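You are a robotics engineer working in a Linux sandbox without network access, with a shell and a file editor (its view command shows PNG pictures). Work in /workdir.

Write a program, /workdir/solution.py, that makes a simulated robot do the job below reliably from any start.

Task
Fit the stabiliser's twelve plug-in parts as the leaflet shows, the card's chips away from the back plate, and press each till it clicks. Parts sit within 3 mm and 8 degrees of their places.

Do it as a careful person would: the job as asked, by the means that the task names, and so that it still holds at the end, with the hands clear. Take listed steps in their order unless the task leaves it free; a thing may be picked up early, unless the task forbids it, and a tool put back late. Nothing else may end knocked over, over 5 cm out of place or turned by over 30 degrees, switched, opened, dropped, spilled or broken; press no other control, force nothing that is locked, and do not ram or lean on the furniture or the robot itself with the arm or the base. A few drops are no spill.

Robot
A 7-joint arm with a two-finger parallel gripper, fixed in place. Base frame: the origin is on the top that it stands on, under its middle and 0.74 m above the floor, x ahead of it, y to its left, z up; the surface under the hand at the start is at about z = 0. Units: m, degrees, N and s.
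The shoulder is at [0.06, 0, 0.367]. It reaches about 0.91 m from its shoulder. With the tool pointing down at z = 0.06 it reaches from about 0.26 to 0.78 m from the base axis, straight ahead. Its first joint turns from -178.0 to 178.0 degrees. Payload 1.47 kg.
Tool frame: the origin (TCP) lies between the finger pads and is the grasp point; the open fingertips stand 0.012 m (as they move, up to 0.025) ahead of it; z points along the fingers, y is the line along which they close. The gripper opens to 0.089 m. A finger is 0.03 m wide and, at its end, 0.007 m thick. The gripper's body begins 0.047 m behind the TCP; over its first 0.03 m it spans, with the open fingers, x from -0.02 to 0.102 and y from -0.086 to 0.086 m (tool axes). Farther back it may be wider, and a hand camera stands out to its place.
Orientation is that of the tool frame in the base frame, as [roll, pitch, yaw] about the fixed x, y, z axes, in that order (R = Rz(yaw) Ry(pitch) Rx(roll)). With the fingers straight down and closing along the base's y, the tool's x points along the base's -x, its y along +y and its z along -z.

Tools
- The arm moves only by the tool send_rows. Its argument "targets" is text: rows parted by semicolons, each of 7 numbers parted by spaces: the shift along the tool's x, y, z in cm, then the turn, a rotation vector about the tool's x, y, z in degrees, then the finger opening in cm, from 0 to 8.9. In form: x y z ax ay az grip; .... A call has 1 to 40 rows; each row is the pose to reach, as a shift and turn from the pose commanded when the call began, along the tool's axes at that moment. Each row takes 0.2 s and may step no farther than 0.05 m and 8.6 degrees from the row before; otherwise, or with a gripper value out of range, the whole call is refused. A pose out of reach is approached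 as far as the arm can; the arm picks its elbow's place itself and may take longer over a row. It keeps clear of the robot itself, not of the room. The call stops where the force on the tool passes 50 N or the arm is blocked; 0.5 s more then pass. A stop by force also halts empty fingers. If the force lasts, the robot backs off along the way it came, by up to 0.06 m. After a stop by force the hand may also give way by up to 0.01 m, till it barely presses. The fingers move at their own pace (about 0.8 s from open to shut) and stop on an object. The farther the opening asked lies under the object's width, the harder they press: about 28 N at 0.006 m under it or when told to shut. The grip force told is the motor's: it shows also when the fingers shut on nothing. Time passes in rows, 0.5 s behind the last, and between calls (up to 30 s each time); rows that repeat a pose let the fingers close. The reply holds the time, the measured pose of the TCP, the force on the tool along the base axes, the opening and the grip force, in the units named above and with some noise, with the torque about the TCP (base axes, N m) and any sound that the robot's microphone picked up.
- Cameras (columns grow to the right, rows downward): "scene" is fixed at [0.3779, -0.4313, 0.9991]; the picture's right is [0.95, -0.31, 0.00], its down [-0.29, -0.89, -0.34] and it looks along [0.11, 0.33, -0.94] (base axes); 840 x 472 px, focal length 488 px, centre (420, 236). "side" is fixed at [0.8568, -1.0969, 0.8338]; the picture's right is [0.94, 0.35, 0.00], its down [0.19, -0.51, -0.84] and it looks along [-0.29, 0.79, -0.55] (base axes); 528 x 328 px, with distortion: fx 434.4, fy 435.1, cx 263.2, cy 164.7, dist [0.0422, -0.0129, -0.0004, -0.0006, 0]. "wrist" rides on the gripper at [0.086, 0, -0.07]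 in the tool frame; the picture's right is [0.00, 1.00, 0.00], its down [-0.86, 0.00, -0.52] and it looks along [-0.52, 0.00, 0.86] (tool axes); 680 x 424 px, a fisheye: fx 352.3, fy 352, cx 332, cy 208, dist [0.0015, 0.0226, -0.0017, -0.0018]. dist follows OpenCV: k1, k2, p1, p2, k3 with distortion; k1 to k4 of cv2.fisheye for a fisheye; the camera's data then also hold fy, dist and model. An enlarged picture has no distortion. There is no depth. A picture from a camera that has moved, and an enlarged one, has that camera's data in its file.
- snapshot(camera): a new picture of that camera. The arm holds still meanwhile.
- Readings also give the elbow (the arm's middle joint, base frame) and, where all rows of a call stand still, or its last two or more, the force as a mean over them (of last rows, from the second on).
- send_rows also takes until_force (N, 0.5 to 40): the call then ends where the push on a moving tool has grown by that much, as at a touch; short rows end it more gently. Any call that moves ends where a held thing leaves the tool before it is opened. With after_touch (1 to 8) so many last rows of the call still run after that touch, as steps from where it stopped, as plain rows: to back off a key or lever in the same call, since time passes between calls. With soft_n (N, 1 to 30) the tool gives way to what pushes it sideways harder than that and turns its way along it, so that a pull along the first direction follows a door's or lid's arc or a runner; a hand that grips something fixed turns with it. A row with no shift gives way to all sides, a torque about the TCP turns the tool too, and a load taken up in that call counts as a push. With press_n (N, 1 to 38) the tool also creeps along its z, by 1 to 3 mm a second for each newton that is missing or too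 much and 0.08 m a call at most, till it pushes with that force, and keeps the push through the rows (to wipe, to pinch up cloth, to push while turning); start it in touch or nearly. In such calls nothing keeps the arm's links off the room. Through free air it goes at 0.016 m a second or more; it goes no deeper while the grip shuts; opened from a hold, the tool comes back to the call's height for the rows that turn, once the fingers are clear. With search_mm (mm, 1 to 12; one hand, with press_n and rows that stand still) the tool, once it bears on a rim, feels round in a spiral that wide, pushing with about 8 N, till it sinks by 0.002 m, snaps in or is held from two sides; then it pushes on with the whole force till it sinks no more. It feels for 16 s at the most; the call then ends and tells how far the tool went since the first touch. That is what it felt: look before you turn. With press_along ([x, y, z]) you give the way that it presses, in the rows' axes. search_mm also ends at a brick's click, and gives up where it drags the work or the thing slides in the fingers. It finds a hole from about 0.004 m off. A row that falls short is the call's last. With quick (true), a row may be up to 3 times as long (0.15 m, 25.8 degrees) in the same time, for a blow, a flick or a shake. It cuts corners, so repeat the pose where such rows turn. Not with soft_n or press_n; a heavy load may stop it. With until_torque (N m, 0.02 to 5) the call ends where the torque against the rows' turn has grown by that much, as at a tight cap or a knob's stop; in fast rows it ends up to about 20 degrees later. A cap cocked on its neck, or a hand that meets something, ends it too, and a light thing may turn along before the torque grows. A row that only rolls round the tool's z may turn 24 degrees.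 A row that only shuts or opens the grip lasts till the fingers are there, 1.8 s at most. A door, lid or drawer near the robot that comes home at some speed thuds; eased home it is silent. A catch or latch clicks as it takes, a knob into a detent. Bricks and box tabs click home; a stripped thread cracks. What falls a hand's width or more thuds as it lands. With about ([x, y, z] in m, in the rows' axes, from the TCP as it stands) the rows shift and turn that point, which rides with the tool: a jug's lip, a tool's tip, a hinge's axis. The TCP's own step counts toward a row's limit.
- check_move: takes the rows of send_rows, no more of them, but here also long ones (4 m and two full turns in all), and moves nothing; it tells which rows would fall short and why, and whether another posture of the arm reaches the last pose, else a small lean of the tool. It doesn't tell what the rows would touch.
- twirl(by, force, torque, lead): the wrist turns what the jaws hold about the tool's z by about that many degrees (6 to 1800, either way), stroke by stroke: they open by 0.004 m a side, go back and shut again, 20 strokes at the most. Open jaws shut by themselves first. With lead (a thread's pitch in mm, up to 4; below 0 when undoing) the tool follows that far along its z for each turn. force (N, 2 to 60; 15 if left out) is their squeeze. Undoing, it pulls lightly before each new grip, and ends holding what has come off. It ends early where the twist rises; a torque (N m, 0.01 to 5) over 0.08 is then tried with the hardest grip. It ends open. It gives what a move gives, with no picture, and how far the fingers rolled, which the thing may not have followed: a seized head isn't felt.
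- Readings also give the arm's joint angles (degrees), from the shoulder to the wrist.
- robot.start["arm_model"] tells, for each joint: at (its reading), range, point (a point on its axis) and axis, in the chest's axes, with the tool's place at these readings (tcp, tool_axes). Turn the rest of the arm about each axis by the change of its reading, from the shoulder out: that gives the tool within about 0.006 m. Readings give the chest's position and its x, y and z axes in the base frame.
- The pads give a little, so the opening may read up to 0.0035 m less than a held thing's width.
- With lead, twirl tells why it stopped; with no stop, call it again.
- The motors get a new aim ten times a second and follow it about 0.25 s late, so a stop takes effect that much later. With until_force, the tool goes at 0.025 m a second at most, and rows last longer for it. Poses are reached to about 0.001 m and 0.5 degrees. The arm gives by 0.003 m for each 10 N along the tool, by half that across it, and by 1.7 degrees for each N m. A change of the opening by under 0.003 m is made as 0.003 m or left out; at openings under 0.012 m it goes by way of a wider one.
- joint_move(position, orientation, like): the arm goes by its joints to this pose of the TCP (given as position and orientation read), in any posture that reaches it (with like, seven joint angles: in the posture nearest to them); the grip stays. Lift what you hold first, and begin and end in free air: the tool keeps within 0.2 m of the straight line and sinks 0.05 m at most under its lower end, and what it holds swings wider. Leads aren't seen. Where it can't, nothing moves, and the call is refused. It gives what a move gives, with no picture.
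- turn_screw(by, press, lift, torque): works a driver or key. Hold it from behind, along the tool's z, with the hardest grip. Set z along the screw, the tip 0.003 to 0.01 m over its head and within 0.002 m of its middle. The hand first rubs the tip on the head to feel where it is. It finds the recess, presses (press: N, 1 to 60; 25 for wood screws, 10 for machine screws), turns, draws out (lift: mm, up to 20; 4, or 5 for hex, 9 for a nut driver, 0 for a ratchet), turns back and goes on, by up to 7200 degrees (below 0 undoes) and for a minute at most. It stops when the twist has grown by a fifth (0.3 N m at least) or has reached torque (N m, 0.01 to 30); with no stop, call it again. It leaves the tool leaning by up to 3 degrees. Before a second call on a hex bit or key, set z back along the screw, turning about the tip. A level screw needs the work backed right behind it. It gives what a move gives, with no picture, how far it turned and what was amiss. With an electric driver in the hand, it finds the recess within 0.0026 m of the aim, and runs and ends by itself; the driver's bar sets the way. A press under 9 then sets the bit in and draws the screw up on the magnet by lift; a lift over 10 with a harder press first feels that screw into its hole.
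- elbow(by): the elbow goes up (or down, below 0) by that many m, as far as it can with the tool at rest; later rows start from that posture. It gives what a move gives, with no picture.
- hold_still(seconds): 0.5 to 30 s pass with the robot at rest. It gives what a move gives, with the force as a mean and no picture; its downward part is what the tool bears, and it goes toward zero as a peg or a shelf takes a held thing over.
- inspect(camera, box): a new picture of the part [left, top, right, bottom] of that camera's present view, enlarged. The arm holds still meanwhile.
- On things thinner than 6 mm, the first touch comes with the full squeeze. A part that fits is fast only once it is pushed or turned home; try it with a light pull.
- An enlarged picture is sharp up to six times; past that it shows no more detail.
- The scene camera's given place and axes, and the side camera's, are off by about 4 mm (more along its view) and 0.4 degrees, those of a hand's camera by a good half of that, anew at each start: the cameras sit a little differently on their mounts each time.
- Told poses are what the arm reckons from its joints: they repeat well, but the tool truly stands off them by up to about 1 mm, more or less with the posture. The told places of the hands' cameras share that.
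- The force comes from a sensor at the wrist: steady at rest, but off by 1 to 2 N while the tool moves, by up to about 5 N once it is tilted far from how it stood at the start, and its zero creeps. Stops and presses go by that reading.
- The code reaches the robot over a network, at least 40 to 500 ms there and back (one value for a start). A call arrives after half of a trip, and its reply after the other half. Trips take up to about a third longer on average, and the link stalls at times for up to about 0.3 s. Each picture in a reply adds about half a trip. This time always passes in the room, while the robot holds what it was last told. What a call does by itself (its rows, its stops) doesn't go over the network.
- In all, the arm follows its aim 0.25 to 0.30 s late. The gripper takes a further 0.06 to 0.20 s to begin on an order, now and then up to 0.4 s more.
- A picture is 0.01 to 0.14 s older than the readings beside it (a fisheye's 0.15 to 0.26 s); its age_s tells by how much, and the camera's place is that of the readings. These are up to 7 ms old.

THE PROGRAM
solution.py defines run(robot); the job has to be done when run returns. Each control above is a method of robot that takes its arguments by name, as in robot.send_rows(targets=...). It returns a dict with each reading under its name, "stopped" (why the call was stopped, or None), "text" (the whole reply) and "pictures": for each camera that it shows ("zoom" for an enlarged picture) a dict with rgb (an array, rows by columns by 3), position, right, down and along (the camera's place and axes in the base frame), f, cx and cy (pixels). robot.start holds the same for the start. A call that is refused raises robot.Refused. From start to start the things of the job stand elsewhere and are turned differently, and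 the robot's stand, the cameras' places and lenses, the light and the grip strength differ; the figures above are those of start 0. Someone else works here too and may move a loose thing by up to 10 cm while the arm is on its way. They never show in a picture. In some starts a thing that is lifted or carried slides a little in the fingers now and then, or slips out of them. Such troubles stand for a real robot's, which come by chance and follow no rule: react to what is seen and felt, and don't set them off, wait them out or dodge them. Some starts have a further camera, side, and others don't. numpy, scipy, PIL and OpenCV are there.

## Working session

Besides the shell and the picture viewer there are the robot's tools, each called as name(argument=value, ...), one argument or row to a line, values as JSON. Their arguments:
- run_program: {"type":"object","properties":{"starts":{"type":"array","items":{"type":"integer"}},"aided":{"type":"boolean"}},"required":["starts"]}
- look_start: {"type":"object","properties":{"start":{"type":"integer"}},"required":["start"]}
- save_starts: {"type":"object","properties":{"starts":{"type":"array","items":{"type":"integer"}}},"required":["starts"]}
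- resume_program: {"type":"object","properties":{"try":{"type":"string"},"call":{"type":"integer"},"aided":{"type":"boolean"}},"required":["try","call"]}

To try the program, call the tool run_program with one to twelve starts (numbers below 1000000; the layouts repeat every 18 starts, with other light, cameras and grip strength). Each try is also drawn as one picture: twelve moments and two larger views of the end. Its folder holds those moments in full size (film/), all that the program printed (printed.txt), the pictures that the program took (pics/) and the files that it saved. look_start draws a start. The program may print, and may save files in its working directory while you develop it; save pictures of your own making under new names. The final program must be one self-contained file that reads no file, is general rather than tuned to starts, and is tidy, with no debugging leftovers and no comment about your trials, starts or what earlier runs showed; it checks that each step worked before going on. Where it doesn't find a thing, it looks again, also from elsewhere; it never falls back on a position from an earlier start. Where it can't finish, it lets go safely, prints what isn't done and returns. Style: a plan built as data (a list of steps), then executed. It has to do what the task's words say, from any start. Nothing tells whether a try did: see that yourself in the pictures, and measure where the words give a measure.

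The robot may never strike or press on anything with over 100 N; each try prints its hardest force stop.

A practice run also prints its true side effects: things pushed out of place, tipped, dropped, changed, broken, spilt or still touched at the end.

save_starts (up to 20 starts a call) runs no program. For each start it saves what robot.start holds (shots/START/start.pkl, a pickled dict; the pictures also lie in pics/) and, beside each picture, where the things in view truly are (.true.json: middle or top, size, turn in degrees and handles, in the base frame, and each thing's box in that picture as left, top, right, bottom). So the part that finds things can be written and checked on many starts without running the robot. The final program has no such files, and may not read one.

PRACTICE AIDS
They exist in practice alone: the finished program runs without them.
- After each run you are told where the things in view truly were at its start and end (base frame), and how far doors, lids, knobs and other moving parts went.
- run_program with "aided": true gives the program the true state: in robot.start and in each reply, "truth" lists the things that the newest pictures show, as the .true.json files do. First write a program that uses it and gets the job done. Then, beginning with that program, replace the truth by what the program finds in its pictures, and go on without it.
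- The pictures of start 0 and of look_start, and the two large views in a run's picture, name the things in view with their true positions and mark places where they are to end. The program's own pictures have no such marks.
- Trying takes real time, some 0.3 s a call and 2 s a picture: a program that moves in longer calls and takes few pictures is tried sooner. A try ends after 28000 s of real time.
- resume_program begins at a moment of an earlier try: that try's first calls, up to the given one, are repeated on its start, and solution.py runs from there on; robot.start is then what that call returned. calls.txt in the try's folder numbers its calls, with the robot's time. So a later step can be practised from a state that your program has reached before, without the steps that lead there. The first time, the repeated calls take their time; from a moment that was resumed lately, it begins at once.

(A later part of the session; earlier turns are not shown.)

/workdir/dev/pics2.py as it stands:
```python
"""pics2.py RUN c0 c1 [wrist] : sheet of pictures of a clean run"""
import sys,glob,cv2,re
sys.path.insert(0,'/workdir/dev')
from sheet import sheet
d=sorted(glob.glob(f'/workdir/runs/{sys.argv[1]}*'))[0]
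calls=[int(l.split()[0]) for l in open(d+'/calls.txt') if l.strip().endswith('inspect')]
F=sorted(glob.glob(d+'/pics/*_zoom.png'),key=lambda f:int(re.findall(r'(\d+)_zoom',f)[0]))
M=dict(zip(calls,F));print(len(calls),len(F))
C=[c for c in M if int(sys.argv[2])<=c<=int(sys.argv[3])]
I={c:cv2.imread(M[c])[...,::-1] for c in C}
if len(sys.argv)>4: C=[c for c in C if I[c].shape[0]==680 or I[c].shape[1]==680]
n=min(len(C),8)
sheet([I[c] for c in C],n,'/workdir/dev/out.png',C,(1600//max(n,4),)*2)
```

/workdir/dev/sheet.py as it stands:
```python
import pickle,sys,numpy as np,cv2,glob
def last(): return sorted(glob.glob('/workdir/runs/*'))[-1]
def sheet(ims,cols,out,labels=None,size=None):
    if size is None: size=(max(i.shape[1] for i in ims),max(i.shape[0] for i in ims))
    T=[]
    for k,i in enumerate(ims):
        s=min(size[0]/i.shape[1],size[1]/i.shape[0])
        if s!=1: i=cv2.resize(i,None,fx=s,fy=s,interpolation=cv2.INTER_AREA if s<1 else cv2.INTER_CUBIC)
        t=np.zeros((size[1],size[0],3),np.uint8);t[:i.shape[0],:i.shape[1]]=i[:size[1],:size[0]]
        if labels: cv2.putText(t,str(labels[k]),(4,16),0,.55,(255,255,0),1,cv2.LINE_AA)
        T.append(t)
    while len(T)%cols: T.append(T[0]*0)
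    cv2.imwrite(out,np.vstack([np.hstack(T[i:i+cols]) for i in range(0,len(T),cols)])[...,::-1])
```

```bash
cd /workdir && sed -n 1500,1860p solution.py
```

```text
        views = []
        for tile in tiles:
            with contextlib.suppress(Trouble):
                views.append(self.hand.look(np.array(tile), "scene"))
        return views

    def board_views(self):
        """Wrist pictures of the circuit board from several sides."""
        hand, room, views = self.hand, self.bench.room(), []
        middle = self.bench.at(0, -30, BOARD_TOP)
        corners = np.array([self.bench.at(x, y, 20) for x in (-135, 135) for y in (-110, 50)])
        for yaw, lean in ((-130, 5), (-65, -15), (0, 45), (0, -10), (65, 25), (130, -5)):
            tools = self.stands(middle, 230, heading(middle) + yaw + np.array([0, 15, -15, 0]), [lean] * 3 + [20])
            cost = self.effort(tools, room) + [0, 0.3, 0.3, 1]
            if np.isfinite(cost.min()):
                hand.travel(tools[cost.argmin()], room, grip=89)
                views.append(hand.look(corners))
        return views

    def find_chassis(self):
        """Find the chassis roughly in the scene camera's whole picture."""
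        hand = self.hand
        for swing in (0, 35, -70):
            if swing:   # the arm may hide it
                above = shift(z=max(300 - hand.aim[2, 3], 0)) @ hand.aim
                hand.through(in_rows([hand.aim, above, turn(Z, swing) @ above]))
            score, chassis = match_chassis(hand.look(camera="scene"), shift(x=450), 560, range(0, 360, 5), 8)
            if score > 0.3:
                self.bench.set_chassis(chassis)
                self.park()
                score, chassis = match_chassis(hand.look(camera="scene"), chassis, 40, range(-6, 7), 4)
                if score > 0.4:
                    return self.bench.set_chassis(chassis)
        raise Trouble("the stabiliser is not to be seen")

    def balance(self, camera, views):
        gains = colour_gains(views, self.bench.in_sight)
        self.hand.gains[camera] = self.hand.gains[camera] * gains
        for view in views:
            view.rgb = balanced(view.rgb, gains)

    def calibrate(self):
        """Find the chassis, and learn from it how each camera's colours and place are off."""
        hand, bench = self.hand, self.bench
        hand.camera_error = {name: np.eye(4) for name in hand.lenses}
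        self.find_chassis()
        views = self.board_views()
        if len(views) < 3:
            raise Trouble("the wrist camera cannot get round the circuit board")
        bench.set_chassis(match_chassis(views[0], bench.chassis, 24, range(-4, 5), 2)[1])
        self.balance("wrist", views)
        chassis, hand.camera_error["wrist"], agreed = fit_mount(views, bench.chassis, hand.told_mount)
        if agreed < 0.55:
            raise Trouble("the wrist camera's pictures do not suit the circuit board")
        bench.set_chassis(chassis)
        views = self.overview()
        self.balance("scene", views)
        seen, agreed = self.landmarks(views, (10, 10, 6, 0.4, 0.4, 0.5), (16, 10, 5, 2.5, 1.5))
        if agreed < 0.55:
            raise Trouble("the scene camera's pictures do not suit the job board")
        hand.camera_error["scene"] = inv(views[0].pose) @ chassis @ inv(seen) @ views[0].pose

    def landmarks(self, views, spreads, reaches):
        """The chassis pose that suits scene pictures, and how well."""
        def others(view):
            return [(TRANSFORMER, self.bench.chassis), *self.bench.placed_parts(), *view.robot]
        return fit(views, LANDMARKS, self.bench.chassis, others, about(LANDMARKS), spreads, reaches)[:2]

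    def survey(self):
        """Bring the job board and the loose parts up to date from the scene camera."""
        for again in (False, True):
            if again:
                self.find_chassis()
            views = self.overview()
            seen, agreed = self.landmarks(views, (10, 10, 0.01, 0.01, 0.01, 2), (12, 6, 3, 1.5))
            if agreed > 0.55:
                break
        else:
            raise Trouble("the job board is not to be made out")
        distance, angle = apart(self.bench.chassis, seen)
        if distance > 1.5 or angle > 0.4:
            self.bench.set_chassis(seen)
        self.search(views)

    def sweep(self):
        """Look for the loose parts with the wrist camera, place by place."""
        views = []
        for x, y in ((-270, -130), (-270, 70), (-90, 120), (90, 120), (270, 70),
                     (270, -130), (90, -220), (0, -30), (-90, -220)):
            with contextlib.suppress(Trouble):
                views.append(self.close_up(self.bench.at(x, y, 20), 150, distance=260))
        self.search(views)

    def search(self, views):
        """Check each loose part's place in the views, and look for those that are not there."""
        bench = self.bench

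        def sight(part, place):
            view = max(views, key=lambda v: v.shows(v.project(ball(place, 35))).sum() + v.scale(place) / 10)
            return identify(part, [view], place, bench)

        def credit(part, taken, sighting):
            place = apply(sighting.pose, part.body.middle)
            if bench.on_leaflet(place) or any(np.linalg.norm(place - other) < radius for other, radius in taken):
                return 0
            strayed = 0 if part.last_seen is None else np.hypot(*(place - part.last_seen)[:2])
            return sighting.outline + sighting.merit / 4 + sighting.cover - np.clip(strayed / 300 - 0.2, 0, 0.5)

        loose = sorted((part for part in bench.parts if not part.fitted), key=lambda part: -part.body.area)
        for part in loose:
            if part.pose is not None and self.cover(part, views) < 0.1:
                part.pose = None
        grid = apply(bench.chassis, level_grid((-440, 440), (-360, 200), 22, 2.5))
        missing = [part for part in loose if part.pose is None]
        backdrops = [Backdrop(view, view.project(grid), grid, bench.in_sight(view), 2.5) for view in views if missing]
        for part in missing:
            ruled_out = self.ruled_out.get(part, [])
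            others = [other for other in bench.parts if other.pose is not None]
            occupied = [(other.place, other.body.area ** 0.5 / 2) for other in others]
            places = likely_places(part, backdrops, grid, ruled_out + occupied)
            places += [apply(bench.chassis @ nest, part.body.middle) for nest in (*part.nests, part.seat)]
            places += [] if part.last_seen is None else [part.last_seen]
            found = [s for s in (sight(part, place) for place in places) if s.outline > 0.4 and s.cover > -0.3]
            rank = functools.partial(credit, part, ruled_out + [(other.place, 6) for other in others])
            best = max(found, key=rank, default=None)
            if best and rank(best) > 0:
                part.pose = best.pose

    def cover(self, part, views):
        """How well the colours in the best of the views bear out the part's pose."""
        things = functools.partial(self.bench.in_sight, without=part)
        return max((Silhouettes(part.body, [view], part.place, things).covers(part.pose)[0]
                    for view in views if view.shows(view.project(part.place), 10)), default=-1)

    def study(self, part, views):
        """Take the part's exact pose from close-ups, added to the views; False if it is not there."""
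        place = part.place
        for count in range(1, 5):
            views.append(self.close_up(place, part.body.radius + 14, views, part))
            sighting = identify(part, views[-min(count, 3):], place, self.bench)
            if sighting.cover < -0.3 and count > 1:
                return False
            if sighting.outline > 0.4 and sighting.cover > -0.3:
                part.pose = self.bench.rested(part.body, sighting.pose)
                place = part.place
            plain = sighting.outline + max(sighting.cover, 0) / 2 > 0.55
            if count > 1 and plain and sighting.merit > (0.88, 0.75, 0.65)[count - 2]:
                part.last_seen = place
                return True
        return False

    def locate(self, part):
        """Make sure of where and how a loose part lies, searching ever wider for it."""
        self.ruled_out, views = {part: []}, []
        for search in (None, self.survey, self.survey, self.survey, self.sweep, self.survey, self.sweep):
            if search == self.sweep:
                self.ruled_out[part] = []
            if search:
                search()
            if part.pose is not None:
                place = part.place
                if self.study(part, views):
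                    return
                del views[:-2]
                self.ruled_out[part] += [(place, 12)] if search else []
                part.pose = None
        raise Trouble("it is not to be found")

    def glance(self, part):
        """Check from just above a part that it still lies there, and set its pose right."""
        view = self.hand.look(ball(part.place, part.body.radius + 10))
        things = functools.partial(self.bench.in_sight, without=part)
        sighting = refine(part, [view], part.pose, things, (1.5, 1.5, 0.1, 0.1, 0.1, 2))
        cover, = Silhouettes(part.body, [view], part.place, things).covers(sighting.pose)
        distance, angle = apart(part.pose, sighting.pose)
        if sighting.outline < (0.4 if cover > -0.3 else 0.7) or distance > 3.5 or angle > 6:
            raise Trouble("it no longer lies where it was seen")
        part.pose = sighting.pose

    def in_hand(self, part, held):
        """The pose of a held part in the tool's frame, set right from the wrist camera's picture."""
        view = self.hand.look(ball(apply(self.hand.pose @ held, part.body.middle), part.body.radius + 16))
        return between_pads(part, view, held, functools.partial(self.bench.in_sight, without=part))

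    def socket(self, part, held):
        """The chassis pose as the wrist camera shows it from above the part's socket."""
        bench = self.bench
        view = self.hand.look(ball((bench.chassis @ part.seat)[:3, 3], 65))
        others = [(FRAME, bench.chassis), (TRANSFORMER, bench.chassis), (part.body, view.tool @ held),
                  *bench.placed_parts(part), *view.robot]
        seen, agreed, _ = fit([view], CIRCUIT_BOARD, bench.chassis, lambda view: others, about(CIRCUIT_BOARD),
                              (2, 2, 0.2, 0.05, 0.05, 0.3), (3, 2, 1))
        if agreed < 0.45:
            raise Trouble("the socket is not where it was seen")
        if apart(bench.chassis, seen)[0] > 1.5:
            bench.set_chassis(pose(seen[:3, :3], [*seen[:2, 3], bench.chassis[2, 3]]))
        return seen

    def shows_seated(self, part, views):
        things = functools.partial(self.bench.in_sight, without=part)
        sightings = (refine(part, views, part.pose @ turn(X, lean), things, (1.5, 1.5, 1.5, 1, 1, 1))
                     for lean in part.leans)
        return any(s.outline > 0.45 and apart(part.pose, s.pose)[0] < 2.5 for s in sightings)

    def seated(self, part, from_here=True):
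        """Whether close-ups show the part in its seat."""
        self.hand.settle()
        views = [self.hand.look(ball(part.place, part.body.radius + 14))] if from_here else []
        while not (views and self.shows_seated(part, views)):
            if len(views) == 3:
                return False
            views.append(self.close_up(part.place, part.body.radius + 14, views, part))
        return True

    def missing(self):
        """The fitted parts that are no longer to be seen in their seats."""
        self.park()
        view = self.hand.look(ball(self.bench.at(0, -25, 35), 140), "scene")
        return [part for part in self.bench.exposed()
                if not (self.shows_seated(part, [view]) or self.seated(part, from_here=False))]


# --------------------------------------------------------------------------- choosing a grasp

HOVER = 45      # how far over a grasp the tool comes and goes
SHORT = 5       # how far over its seat a part may be let go, to be pressed home with the fingertips


@functools.lru_cache(3)
def grasps(part, axis, width):
    """Tool poses, in the part's frame, that close on it along an axis, and how poor each hold is."""
    points, normals, _, areas = part.body.surface(1.2)
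    along = points[:, axis] - (width / 2 if axis == 2 else 0)
    face = (np.abs(along + width / 2) < 0.35) & (normals[:, axis] < -0.9)
    proud = np.abs(along) > width / 2 + 0.5
    middle = np.array([0, 0, width / 2 if axis == 2 else np.average(points[face, 2], weights=areas[face])])
    closing = (turn(Z, 90), np.eye(4), turn(X, 90))[axis]
    side, depth = (a.reshape(-1, 1) for a in np.meshgrid(np.arange(-20, 21, 4), np.arange(-14, 20)))

    def under_pad(local, margin):
        across, behind = np.abs(local[:, 0] - side), depth - local[:, 2]
        return (across < PAD_WIDTH / 2 + margin) & (behind > -margin) & (behind < PAD_LENGTH + margin)

    offsets = np.array([shift(x, 0, z - tip(width)) for x, z in zip(side[:, 0], depth[:, 0])])
    tools, costs = [], []
    for yaw, lean in itertools.product((0, 180), range(-180, 180, 5)):
        frame = shift(*middle) @ closing @ turn(Z, yaw) @ turn(Y, lean) @ DOWN
        local = apply(inv(frame), points)
        touched = under_pad(local[face], -0.2 if axis in part.shallow else -1) * areas[face]
        share = np.minimum(touched.sum(1) / min(areas[face].sum(), 160), 1)
        patch = touched @ points[face] / np.maximum(touched.sum(1, keepdims=True), 1e-9)
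        off_middle = np.linalg.norm(np.delete(patch - middle, axis, 1), axis=1)
        cost = 2.5 * (1 - share) + 30 * np.maximum(0.25 - share, 0) + off_middle / 12
        cost += np.abs(side[:, 0]) / 16 + np.maximum(depth[:, 0] - 10, 0) / 10
        if part.axis not in (None, axis) and abs(frame[part.axis, 2]) < 0.7:
            cost += 2 * np.maximum(1 - depth[:, 0], 0)      # pads short of its middle squeeze a round part out
        holds = (share > 0.08) & ~under_pad(local[proud], 5).any(1)
        tools.append(frame @ offsets[holds])
        costs.append(cost[holds])
    return np.concatenate(tools), np.concatenate(costs)


@dataclass
class Move:
    """One way of taking a part from where it lies to somewhere else."""
    cost: float
    width: float
    spin: np.ndarray        # the part's pose is first turned by this
    grasp: np.ndarray       # the tool in the part's frame
    target: np.ndarray      # the part's pose at the end
    take_opening: float
    leave_opening: float
    kind: str = ""


class Planner:
    """Picks the next move for a part: into its socket if a grasp allows that, else a step towards it."""
    SPACINGS = ((16, 3, 0.0), (10, 2, 0.5), (6, 1, 1.3))    # opening to spare, margin beside it, cost

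    def __init__(self, arm, bench):
        self.arm, self.bench = arm, bench
        self.last_move = None
        self.shunned = []       # tool poses that have led to trouble

    @staticmethod
    def plausible(rise, width):
        """Which tool poses, given by their z rows, keep the gripper off a bare table."""
        lowest = rise[..., 3] + tip(width) * rise[..., 2] - PAD_WIDTH / 2 * np.abs(rise[..., 0])
        return (np.abs(rise[..., 1]) < 0.6) & (rise[..., 0] > -0.67) & (rise[..., 2] < -0.35) & (lowest > 0)

    def strain(self, tools, room):
        """How awkward it is for the arm to come down to each pose (inf: impossible)."""
        arm, hovers = self.arm, shift(z=HOVER) @ tools
        kinds = np.round(tools[:, :3] * [20, 20, 20, 0.02]).reshape(len(tools), -1)
        _, first, kind = np.unique(kinds, axis=0, return_index=True, return_inverse=True)
        kind, (above, strain) = kind.ravel(), arm.solve(hovers[first])
        below, reached = arm.follow(tools[first], above, rounds=6)
        strain = np.where(reached & (room.arm_gap(arm, below) > 10), strain, np.inf)[kind]
        stretched = np.flatnonzero(np.minimum(above, below)[kind, 3] < 75)
        if len(stretched):  # near the end of its reach, one pose cannot stand for those like it
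            above, up = arm.follow(hovers[stretched], above[kind[stretched]], rounds=6)
            below, down = arm.follow(tools[stretched], below[kind[stretched]], rounds=6)
            possible = up & down & (np.minimum(above, below)[:, 3] > LEAST_ELBOW + 1.5)
            strain[stretched] = np.where(possible & (room.arm_gap(arm, below) > 10), arm.strain(above), np.inf)
        return strain

    def distrust(self, tools):
        """The price of poses like those that have led to trouble."""
        return 1.5 * sum((np.linalg.norm(tools[:, :3, 3] - other[:3, 3], axis=1) < 15)
                         & ((tools[:, :3, :3] * other[:3, :3]).sum((1, 2)) > 2.9) for other in self.shunned)

    def rate(self, poses, tools, width, room, extras=0.0):
        """For each grasp: its least cost among the part's poses, that pose's index and the opening."""
        placings = (poses[:, None] @ tools).reshape(-1, 4, 4)
        cost, opening = np.full(len(placings), np.inf), np.zeros(len(placings))
        left = np.flatnonzero(self.plausible(placings[:, 2], width))
        for spare, margin, price in self.SPACINGS:
            if len(left):
                gap = room.gap(placings[left], (width, width + spare), margin, stride=15)
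                if (gap > 0.7).any():
                    gap[gap > 0.7] = room.gap(placings[left[gap > 0.7]], (width, width + spare), margin)
                price = np.where(gap > 0.7, price + 0.4 * np.maximum(3 - gap, 0), np.inf)
                better = price < cost[left]
                cost[left[better]], opening[left[better]] = price[better], width + spare
                left = left[gap < 2]
        free = np.flatnonzero(np.isfinite(cost))
        if len(free):
            cost[free] += self.strain(placings[free], room) / 2
        cost += self.distrust(placings)
        cost, opening = cost.reshape(len(poses), -1) + np.reshape(extras, (-1, 1)), opening.reshape(len(poses), -1)
        which = cost.argmin(0)
        return cost.min(0), which, opening[which, np.arange(len(tools))]

    def best(self, part, start, targets, room, bound, extras=0.0, lean_limit=180, shallow=True):
        """The cheapest move from the start to any of the targets, if there is one below the bound."""
        choice, extras = None, np.broadcast_to(extras, len(targets))
        for axis, width in (part.widths | part.shallow if shallow else part.widths).items():
            tools, cost = grasps(part, axis, width)
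            starts = levelled(part, start) @ part.spins
            starts, level = starts[most_level(starts, axis)], np.abs(targets[:, 2, axis]) < 0.05
            if axis == part.axis:   # rolling it comes to the same as leaning the tool
                starts, level = starts[:1], level & (np.abs(targets[:, 2, 2]) > 0.999)
            if not level.any():
                continue
            ends, least = targets[level], extras[level].min()
            at_start, at_end = (np.unique(poses[:, 2].round(9), axis=0) @ tools for poses in (starts, ends))
            lean = np.degrees(np.arccos(np.clip(-at_end[..., 2], -1, 1))).min(1)
            cost = cost + lean / min(lean_limit, 90)
            use = self.plausible(at_start, width).any(1) & self.plausible(at_end, width).any(1)
            order = np.flatnonzero(use & (lean < lean_limit))
            order = order[np.argsort(cost[order])]
            for batch in np.array_split(order, len(order) // 100 + 1):
                if not len(batch) or cost[batch[0]] + least + 0.3 > bound:
                    break
                take, spin, take_opening = self.rate(starts, tools[batch], width, room)
                total = cost[batch] + take
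                hopeful = np.flatnonzero(total + least < bound)
                if len(hopeful):
                    leave, end, leave_opening = self.rate(ends, tools[batch[hopeful]], width, room, extras[level])
                    k = (total[hopeful] + leave).argmin()
                    i = hopeful[k]
```

```bash
cd /workdir && sed -n 1860,2220p solution.py
```

```text
                    i = hopeful[k]
                    if total[i] + leave[k] < bound:
                        bound = total[i] + leave[k]
                        choice = Move(bound, width, inv(start) @ starts[spin[i]], tools[batch[i]],
                                      ends[end[k]], take_opening[i], leave_opening[k])
        return choice

    def work_spot(self, part):
        """A free place on the table in front of the job board, at a handy reach."""
        spots = np.array([self.bench.at(x, y, 0) for x in range(-240, 241, 40) for y in (-250, -290)])
        cost = np.abs(np.linalg.norm(spots, axis=1) - 500)
        for other in self.bench.parts:
            if other is not part and other.pose is not None:
                cost += 10 * np.maximum(120 - np.linalg.norm(spots - other.place, axis=1), 0)
        return spots[cost.argmin()]

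    def set_down(self, part, attitudes):
        """Poses of the part at the work spot; the attitudes' x points away from the robot."""
        spot = self.work_spot(part)
        poses = shift(*spot) @ turn(Z, heading(spot)) @ np.array(attitudes)
        poses[:, :2, 3] += spot[:2] - place_all(poses, part.body.middle[None])[:, 0, :2]
        poses[:, 2, 3] -= place_all(poses, part.body.points)[..., 2].min(1)
        return poses

    def perches(self, part, room):
        """Poses of a flat part, the same side up, across a nest: there its edges stand free."""
        flat = turn(X, np.copysign(90, part.pose[2, 1])) @ shift(*-part.body.middle)
        poses = np.array([self.bench.chassis @ shift(*perch) @ turn(Z, yaw) @ flat
                          for perch in PERCHES for yaw in range(0, 360, 45)])
        poses[:, 2, 3] -= room.headroom(place_all(poses, cloud(part.body, 2)), 0).min(1)
        return poses

    def learn(self, failed):
        """Take note that a move has failed, at the given tool pose if that may be to blame."""
        self.last_move = None
        if failed is not None:
            self.shunned.append(failed)

    def next_move(self, part):
        room = self.bench.room(part)
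        seats = self.bench.chassis @ part.seat @ part.spins
        short = shift(z=SHORT) @ seats
        choice = None

        def consider(kind, targets, detour, **options):
            nonlocal choice
            detour += 6 * (kind != "seat" and self.last_move in ((part, kind), (part, "upright")))
            move = self.best(part, part.pose, targets, room, (choice.cost if choice else 40) - detour, **options)
            if move:
                choice = replace(move, cost=move.cost + detour, kind=kind)

        def onward(poses, targets, bound, **options):
            moves = (self.best(part, T, targets, room, bound, **options) for T in poses)
            return [move.cost if move else bound + 4 for move in moves]

        def all_round(rests):
            return self.set_down(part, [turn(Z, yaw) @ rest for rest in rests for yaw in range(0, 360, 30)])

        def poor():
            return not choice or choice.cost > 12.5

        consider("seat", seats, 0, lean_limit=12, shallow=False)
        consider("seat", short, 2.5, lean_limit=12, shallow=False)
        if part.shallow:
            consider("seat", short, 7, lean_limit=45)
        if part.body is CARD:       # it cannot stand on the table
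            if poor():
                perches = self.perches(part, room)
                consider("lying", perches, 8, extras=onward(perches, short, 8, lean_limit=45))
        else:
            upright = all_round([np.eye(4)])
            consider("upright", upright, 5)
            consider("upright", all_round(tipped(part.body, np.eye(4))), 7.5)
            if poor():
                for rest in distinct(part, [turn(Y, -90) @ turn(Z, roll) for roll in (0, 90, 180, 270)], 15):
                    extras = onward(all_round([rest]), upright, 6)
                    consider("lying", all_round([rest]), 10, extras=extras)
                    consider("lying", all_round(tipped(part.body, rest)), 12.5, extras=extras * 4)
            if not choice:
                consider("moved", all_round([turn(X, 180)]), 15)
        self.last_move = choice and (part, choice.kind)
        return choice

    def nudge(self, part):
        """The shut fingertips' pose beside a hemmed-in part, and the shift that pushes it towards the open."""
        room = self.bench.room(part)
        points, low = apply(part.pose, cloud(part.body, 1.5)), part.place - 3 * Z
        top, way_out = points[:, 2].max() - part.place[2], room.way_out(low)
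        flanks, pushes = ((0, PAD_WIDTH / 2, 7), (90, 7, PAD_WIDTH / 2)), []
        for way in range(0, 360, 15):
            frame = shift(*part.place) @ turn(Z, way)
            steps, local = np.arange(0, 46, 3)[:, None] * frame[:3, 0], apply(inv(frame), points)
            slides, left = room.headroom(low + steps, 3) >= min(room.headroom(low, 3), 0), list(map(way_out, steps))
            for (yaw, ahead, aside), side, rise in itertools.product(flanks, (0, -0.5, 0.5, -1, 1), (0, 0.25, 0.65)):
                met = local[(np.abs(local[:, 1] - side * aside) < aside + 1) & (local[:, 2] > rise * top - 1), 0]
                tool = frame @ shift(met.min(initial=0) - ahead - 2, side * aside, rise * top + tip(0))
                tool = tool @ turn(Z, yaw) @ DOWN
                free = room.gap(np.array([shift(*step) @ tool for step in steps]), (0, 0), 2, stride=3) > 0.7
                for i in np.flatnonzero(np.logical_and.accumulate(free & slides))[3:]:
                    cost = left[i - 1] / 10 + abs(side) + 2 * rise + i / 30
                    pushes += [(cost, tool @ turn(Z, roll), steps[i]) for roll in (0, 180)]
        if pushes:
            costs, tools, steps = map(np.array, zip(*pushes))
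            costs += self.strain(tools, room) / 2 + 3 * self.distrust(tools)
            if np.isfinite(costs.min()):
                return tools[costs.argmin()], steps[costs.argmin()]
        raise Trouble("the fingers cannot get at it")


def tipped(body, rest):
    """Four attitudes, each tipped a little, from which a body falls back to the given one."""
    points = apply(rest, body.points - body.middle)
    foot = points[points[:, 2] < points[:, 2].min() + 0.3]
    return [turn(np.cross(Z, way), min(0.4 * np.degrees(np.arctan2((foot @ way).max(), -foot[0, 2])), 20)) @ rest
            for way in (X, -X, Y, -Y)]


def levelled(part, T):
    """A part's pose; a round one is rolled so that its y is level."""
    if part.axis is None or abs(T[2, part.axis]) > 0.95:
        return T
    rolls = T @ np.array([turn(np.eye(3)[part.axis], roll) for roll in np.arange(0, 180, 0.25)])
    return rolls[np.abs(rolls[:, 2, 1]).argmin()]


def most_level(poses, axis):
    """In which of the poses the axis is nearest to level."""
    slopes = np.abs(poses[:, 2, axis])
    return slopes < slopes.min() + 0.05


# --------------------------------------------------------------------------- handling the parts


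def over(tool, height):
    """The tool drawn back, as nearly upward as lets the fingers slide off what is between them."""
    closing = tool[:3, 1]
    return shift(*height * unit(Z - closing[2] * closing)) @ tool


class Fitter:
    """Moves the parts from where they lie into their sockets."""

    def __init__(self, robot, parts):
        self.hand = Hand(robot)
        self.bench = Bench(parts)
        self.eyes = Eyes(self.hand, self.bench)
        self.planner = Planner(self.hand.arm, self.bench)
        self.held = None    # the pose, in the tool's frame, of the part between the fingers

    def fit(self, part):
        """Seat a part, and after it those near any place where one was heard to pop out meanwhile."""
        self.seat(part)
        for _ in range(2):
            pops, self.hand.pops = self.hand.pops, []
            for other in self.bench.exposed_near(pops):
                self.seat(other)

    def seat(self, part):
        """Get a part into its socket, with as many new holds and new tries as that takes."""
        troubles = []
        self.bench.set_fitted(part, False)
        self.planner.shunned = []
        for _ in range(24):
            tool, stuck = None, len(troubles) > 1 and troubles[-1] == troubles[-2]
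            try:
                if stuck:
                    self.eyes.survey()
                self.eyes.locate(part)
                if self.bench.in_mouth(part) and (self.hand.clicks or not stuck):
                    return self.press_home(part)
                move = self.planner.next_move(part)
                if not move:
                    self.nudge(part)
                    continue
                tool = part.pose @ move.spin @ move.grasp
                self.pick(part, move)
                tool = move.target @ move.grasp
                if move.kind == "seat":
                    return self.insert(part, move)
                self.put_down(part, move.target, move.leave_opening)
            except (Trouble, self.hand.robot.Refused) as trouble:
                print(f"{part.name}: {trouble}")
                troubles.append(str(trouble))
                if part.pose is None and tool is not None:
                    part.last_seen = self.hand.pose[:3, 3]
                self.planner.learn(None if isinstance(trouble, Dropped) else tool)
                self.let_go(part)
                if troubles.count(troubles[-1]) > 4:
                    raise
        raise Trouble("no hold on it suits its socket")

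    def pick(self, part, move):
        hand = self.hand
        hand.travel(over(part.pose @ move.spin @ move.grasp, HOVER), self.bench.room(), move.take_opening)
        self.eyes.glance(part)
        tool = part.pose @ move.spin @ move.grasp
        hand.line(over(tool, 30), pace=10)
        if not hand.line(over(tool, 2), pace=4, until_force=5):
            raise Trouble("the fingers met something on their way down")
        hand.home_in(over(tool, 2))
        short, heights = hand.aim @ inv(hand.pose), (1.3, 0.6, 0, 0)
        if move.width in part.shallow.values():     # the fingertips feel for what it lies on
            hand.fingers(move.width + min(move.width / 3, 5))
            heights = np.arange(1.5, -2.5, -0.3)
        hand.through([short @ over(tool, height) for height in heights], until_force=3)
        hand.fingers(0)
        off = untwist(inv(hand.pose) @ tool)
        if not -min(3.8, move.width - 0.6) < hand.opening - move.width < 1.5:
            raise Trouble("the fingers did not close on it")
        self.held = twist(off * [1, 0, 1, 0, 1, 0]) @ inv(move.grasp)
        part.pose, hand.clicks = None, 0
        hand.line(over(hand.aim, 25), pace=6)

    def nudge(self, part):
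        """Push a part that the fingers cannot get round towards the open."""
        hand = self.hand
        tool, step = self.planner.nudge(part)
        hand.travel(shift(z=HOVER) @ tool, self.bench.room(), grip=0)
        if hand.line(tool, pace=4, until_force=5):
            hand.line(shift(*step) @ tool, pace=2, until_force=5)
            part.pose = shift(*(hand.pose - tool)[:2, 3]) @ part.pose
        self.planner.learn(tool)
        hand.line(shift(z=HOVER) @ hand.aim, pace=10)

    def carry(self, part, target):
        self.hand.travel(target @ inv(self.held), self.bench.room(), load=apply(self.held, cloud(part.body, 4)))

    def height(self, seat):
        """How far the held part stands over a pose."""
        return (self.hand.pose @ self.held)[2, 3] - seat[2, 3]

    def release(self, part, opening):
        part.pose = self.hand.pose @ self.held
        self.held = None
        self.hand.fingers(opening)
        self.hand.line(over(self.hand.aim, HOVER), pace=10)

    def put_down(self, part, target, opening):
        hand = self.hand
        self.carry(part, shift(z=20) @ target)
        tool = target @ inv(self.held)
        hand.through([shift(z=z) @ tool for z in (*range(17, 2, -3), *np.arange(3, -8, -0.4))], until_force=2.5)
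        self.release(part, opening)
        part.pose = fallen_flat(part.body, part.pose)

    def insert(self, part, move):
        hand = self.hand
        spin = pose((inv(self.bench.chassis @ part.seat) @ move.target)[:3, :3])
        short = move.target[2, 3] - (self.bench.chassis @ part.seat)[2, 3]
        for _ in range(2):
            self.carry(part, shift(z=part.travel + 14) @ self.bench.chassis @ part.seat @ spin)
            self.held = self.eyes.in_hand(part, self.held)
            seat = self.eyes.socket(part, self.held) @ part.seat @ spin
            mouth = shift(z=part.travel + 3) @ seat @ inv(self.held)
            if hand.line(mouth, pace=4, until_force=5):
                hand.home_in(mouth)
            self.push_in(part, seat, max(short, 2.5))
            if hand.clicks or self.height(seat) < part.travel - 2:
                break
            hand.line(shift(z=12) @ hand.aim, pace=4)
        else:
            raise Trouble("it does not go into its socket")
        self.release(part, move.leave_opening)
        if not hand.clicks:
            return self.press_home(part)
        self.confirm(part)

    def push_in(self, part, seat, near_enough):
        """Lower the held part into its socket and press, until it clicks or goes no deeper."""
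        hand = self.hand
        hand.line(shift(z=-part.travel - 7) @ hand.aim, pace=1.5, until_force=9)
        for on_rim in (self.height(seat) > part.travel - 2, True):
            if on_rim and not hand.clicks:
                hand.feel_in(24)
            if not hand.clicks:
                hand.press(26)
            if hand.clicks or self.height(seat) < near_enough or on_rim:
                return

    def press_home(self, part):
        """Press a part that stands in its socket's mouth down with the shut fingertips."""
        hand, bench = self.hand, self.bench
        top = apply(part.seat, part.body.middle + Z * (part.body.high - part.body.middle))
        tools = np.array([bench.chassis @ shift(*top) @ turn(Z, yaw) @ DOWN @ shift(z=-tip(0))
                          for yaw in range(0, 360, 45)])
        room = bench.room(part)
        cost = self.planner.rate(np.eye(4)[None], tools, 0, room)[0]
        if not np.isfinite(cost.min()):
            raise Trouble("the fingertips cannot get at it")
        tool = tools[cost.argmin()]
        earlier = hand.clicks
        hand.travel(shift(z=part.travel + 20) @ tool, bench.room(), grip=0)
        hand.line(tool, pace=2, until_force=3)
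        hand.press(34)
        height = hand.pose[2, 3] - tool[2, 3]
        hand.line(shift(z=HOVER) @ hand.aim, pace=10)
        hand.fingers(60)
        if hand.clicks == earlier and not (earlier and abs(height) < 1.3):
            raise Trouble("it does not click home")
        self.confirm(part)

    def confirm(self, part):
        part.pose = self.bench.chassis @ part.seat
        if not self.eyes.seated(part):
            raise Trouble("it is not seen in its place")
        self.bench.set_fitted(part, True)

    def let_go(self, part):
        """After trouble: put down what the fingers still hold, and draw them back."""
        hand = self.hand
        if self.held is not None and hand.opening > 0.6:
            with contextlib.suppress(Trouble):
                hand.line(shift(z=25) @ hand.aim, pace=6)
                attitudes = [turn(Z, yaw) @ pose((hand.pose @ self.held)[:3, :3]) for yaw in range(0, 360, 30)]
                targets = self.planner.set_down(part, attitudes)
                effort = self.eyes.effort(shift(z=80) @ targets @ inv(self.held), self.bench.room())
                return self.put_down(part, targets[effort.argmin()], hand.opening + 12)
        with contextlib.suppress(Trouble):
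            if self.held is not None and hand.opening > 0.6:
                hand.line(shift(z=-hand.aim[2, 3]) @ hand.aim, pace=4, until_force=3)
                self.release(part, hand.opening + 6)
        self.held = None
        with contextlib.suppress(Trouble):
            hand.fingers(hand.opening + 6)
            hand.line(over(hand.aim, max(110 - hand.aim[2, 3], 10)), pace=10)

    def check(self):
        """See that every part still sits in its place, and fit again any that does not."""
        for part in self.eyes.missing():
            self.fit(part)


# --------------------------------------------------------------------------- the job


def make_plan(fitter, parts):
    """The job as a list of steps: what each is called, and the action that does it."""
    return [
        ("find the stabiliser", fitter.eyes.calibrate),
        ("look over the loose parts", fitter.eyes.survey),
        *((f"fit the {part.name}", functools.partial(fitter.fit, part)) for part in parts),
        ("check the finished board", fitter.check),
        ("take the hand clear", fitter.eyes.park),
    ]


def run(robot):
    parts = leaflet_parts()
    fitter = Fitter(robot, parts)
    plan = make_plan(fitter, parts)
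    for number, (name, action) in enumerate(plan):
        try:
            action()
        except (Trouble, robot.Refused) as trouble:
            print(f"Could not {name}: {trouble}.")
            print("Not done:", "; ".join(name for name, _ in plan[number:]))
            with contextlib.suppress(Trouble, robot.Refused):
                fitter.hand.line(shift(z=max(250 - fitter.hand.aim[2, 3], 0)) @ fitter.hand.aim)
            return
    print("All twelve parts are fitted.")
```

```bash
cd /workdir && python3 dev/pics2.py 051_start246 100 200 w; ls dev; wc -l src/*
```

```text
261 261
a1.py
a2.py
ba0.pkl
ba0.py
ba1.py
base.py
build.sh
c1.py
c2.py
c3.py
c4.py
cmp.py
col.py
data.pkl
data.py
devtools.py
dl.sh
drop.py
drop2.py
drop3.py
e1.py
e2.py
e3.py
e4.py
ed.py
f1.py
f2.py
f3.py
f4.py
f5.py
g1.py
g2.py
h1.py
h2.py
kin0.py
lib.py
m1.py
mk.sh
mont.py
n1.py
n2.py
n3.py
n4.py
o1.py
o2.py
o3.py
o4.py
ortho.py
out.png
out2.png
p1.py
p2.py
p3.py
p3a.txt
p3b.txt
p4.py
p5.py
parts.pkl
pics.py
pics2.py
pm.py
push.py
r1.py
r1_new.txt
r1_old.txt
r2.py
r3.py
r3_new.txt
r3_old.txt
r3c.py
replay.py
s1.py
s10.py
s2.py
s3.py
s4.py
s5.py
s6.py
s7.py
s8.py
s9.py
sheet.py
show.sh
slips.py
spy.py
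t1.py
t10.py
t11.py
t12.py
t13.py
t14.py
t15.py
t16.py
t17.py
t18.py
t2.py
t3.py
t4.py
t5.py
t6.py
t7.py
t8.py
t9.py
tab.py
truth.py
v1.py
v2.py
    70 src/10_geometry.py
    93 src/20_arm.py
    51 src/30_camera.py
    43 src/31_colours.py
   115 src/32_solids.py
   186 src/35_models.py
   161 src/40_edges.py
    84 src/45_search.py
    80 src/50_room.py
   254 src/55_finding.py
   222 src/60_hand.py
    86 src/65_bench.py
   274 src/70_eyes.py
   269 src/80_grasps.py
   202 src/90_job.py
    30 src/99_run.py
  2220 total
```

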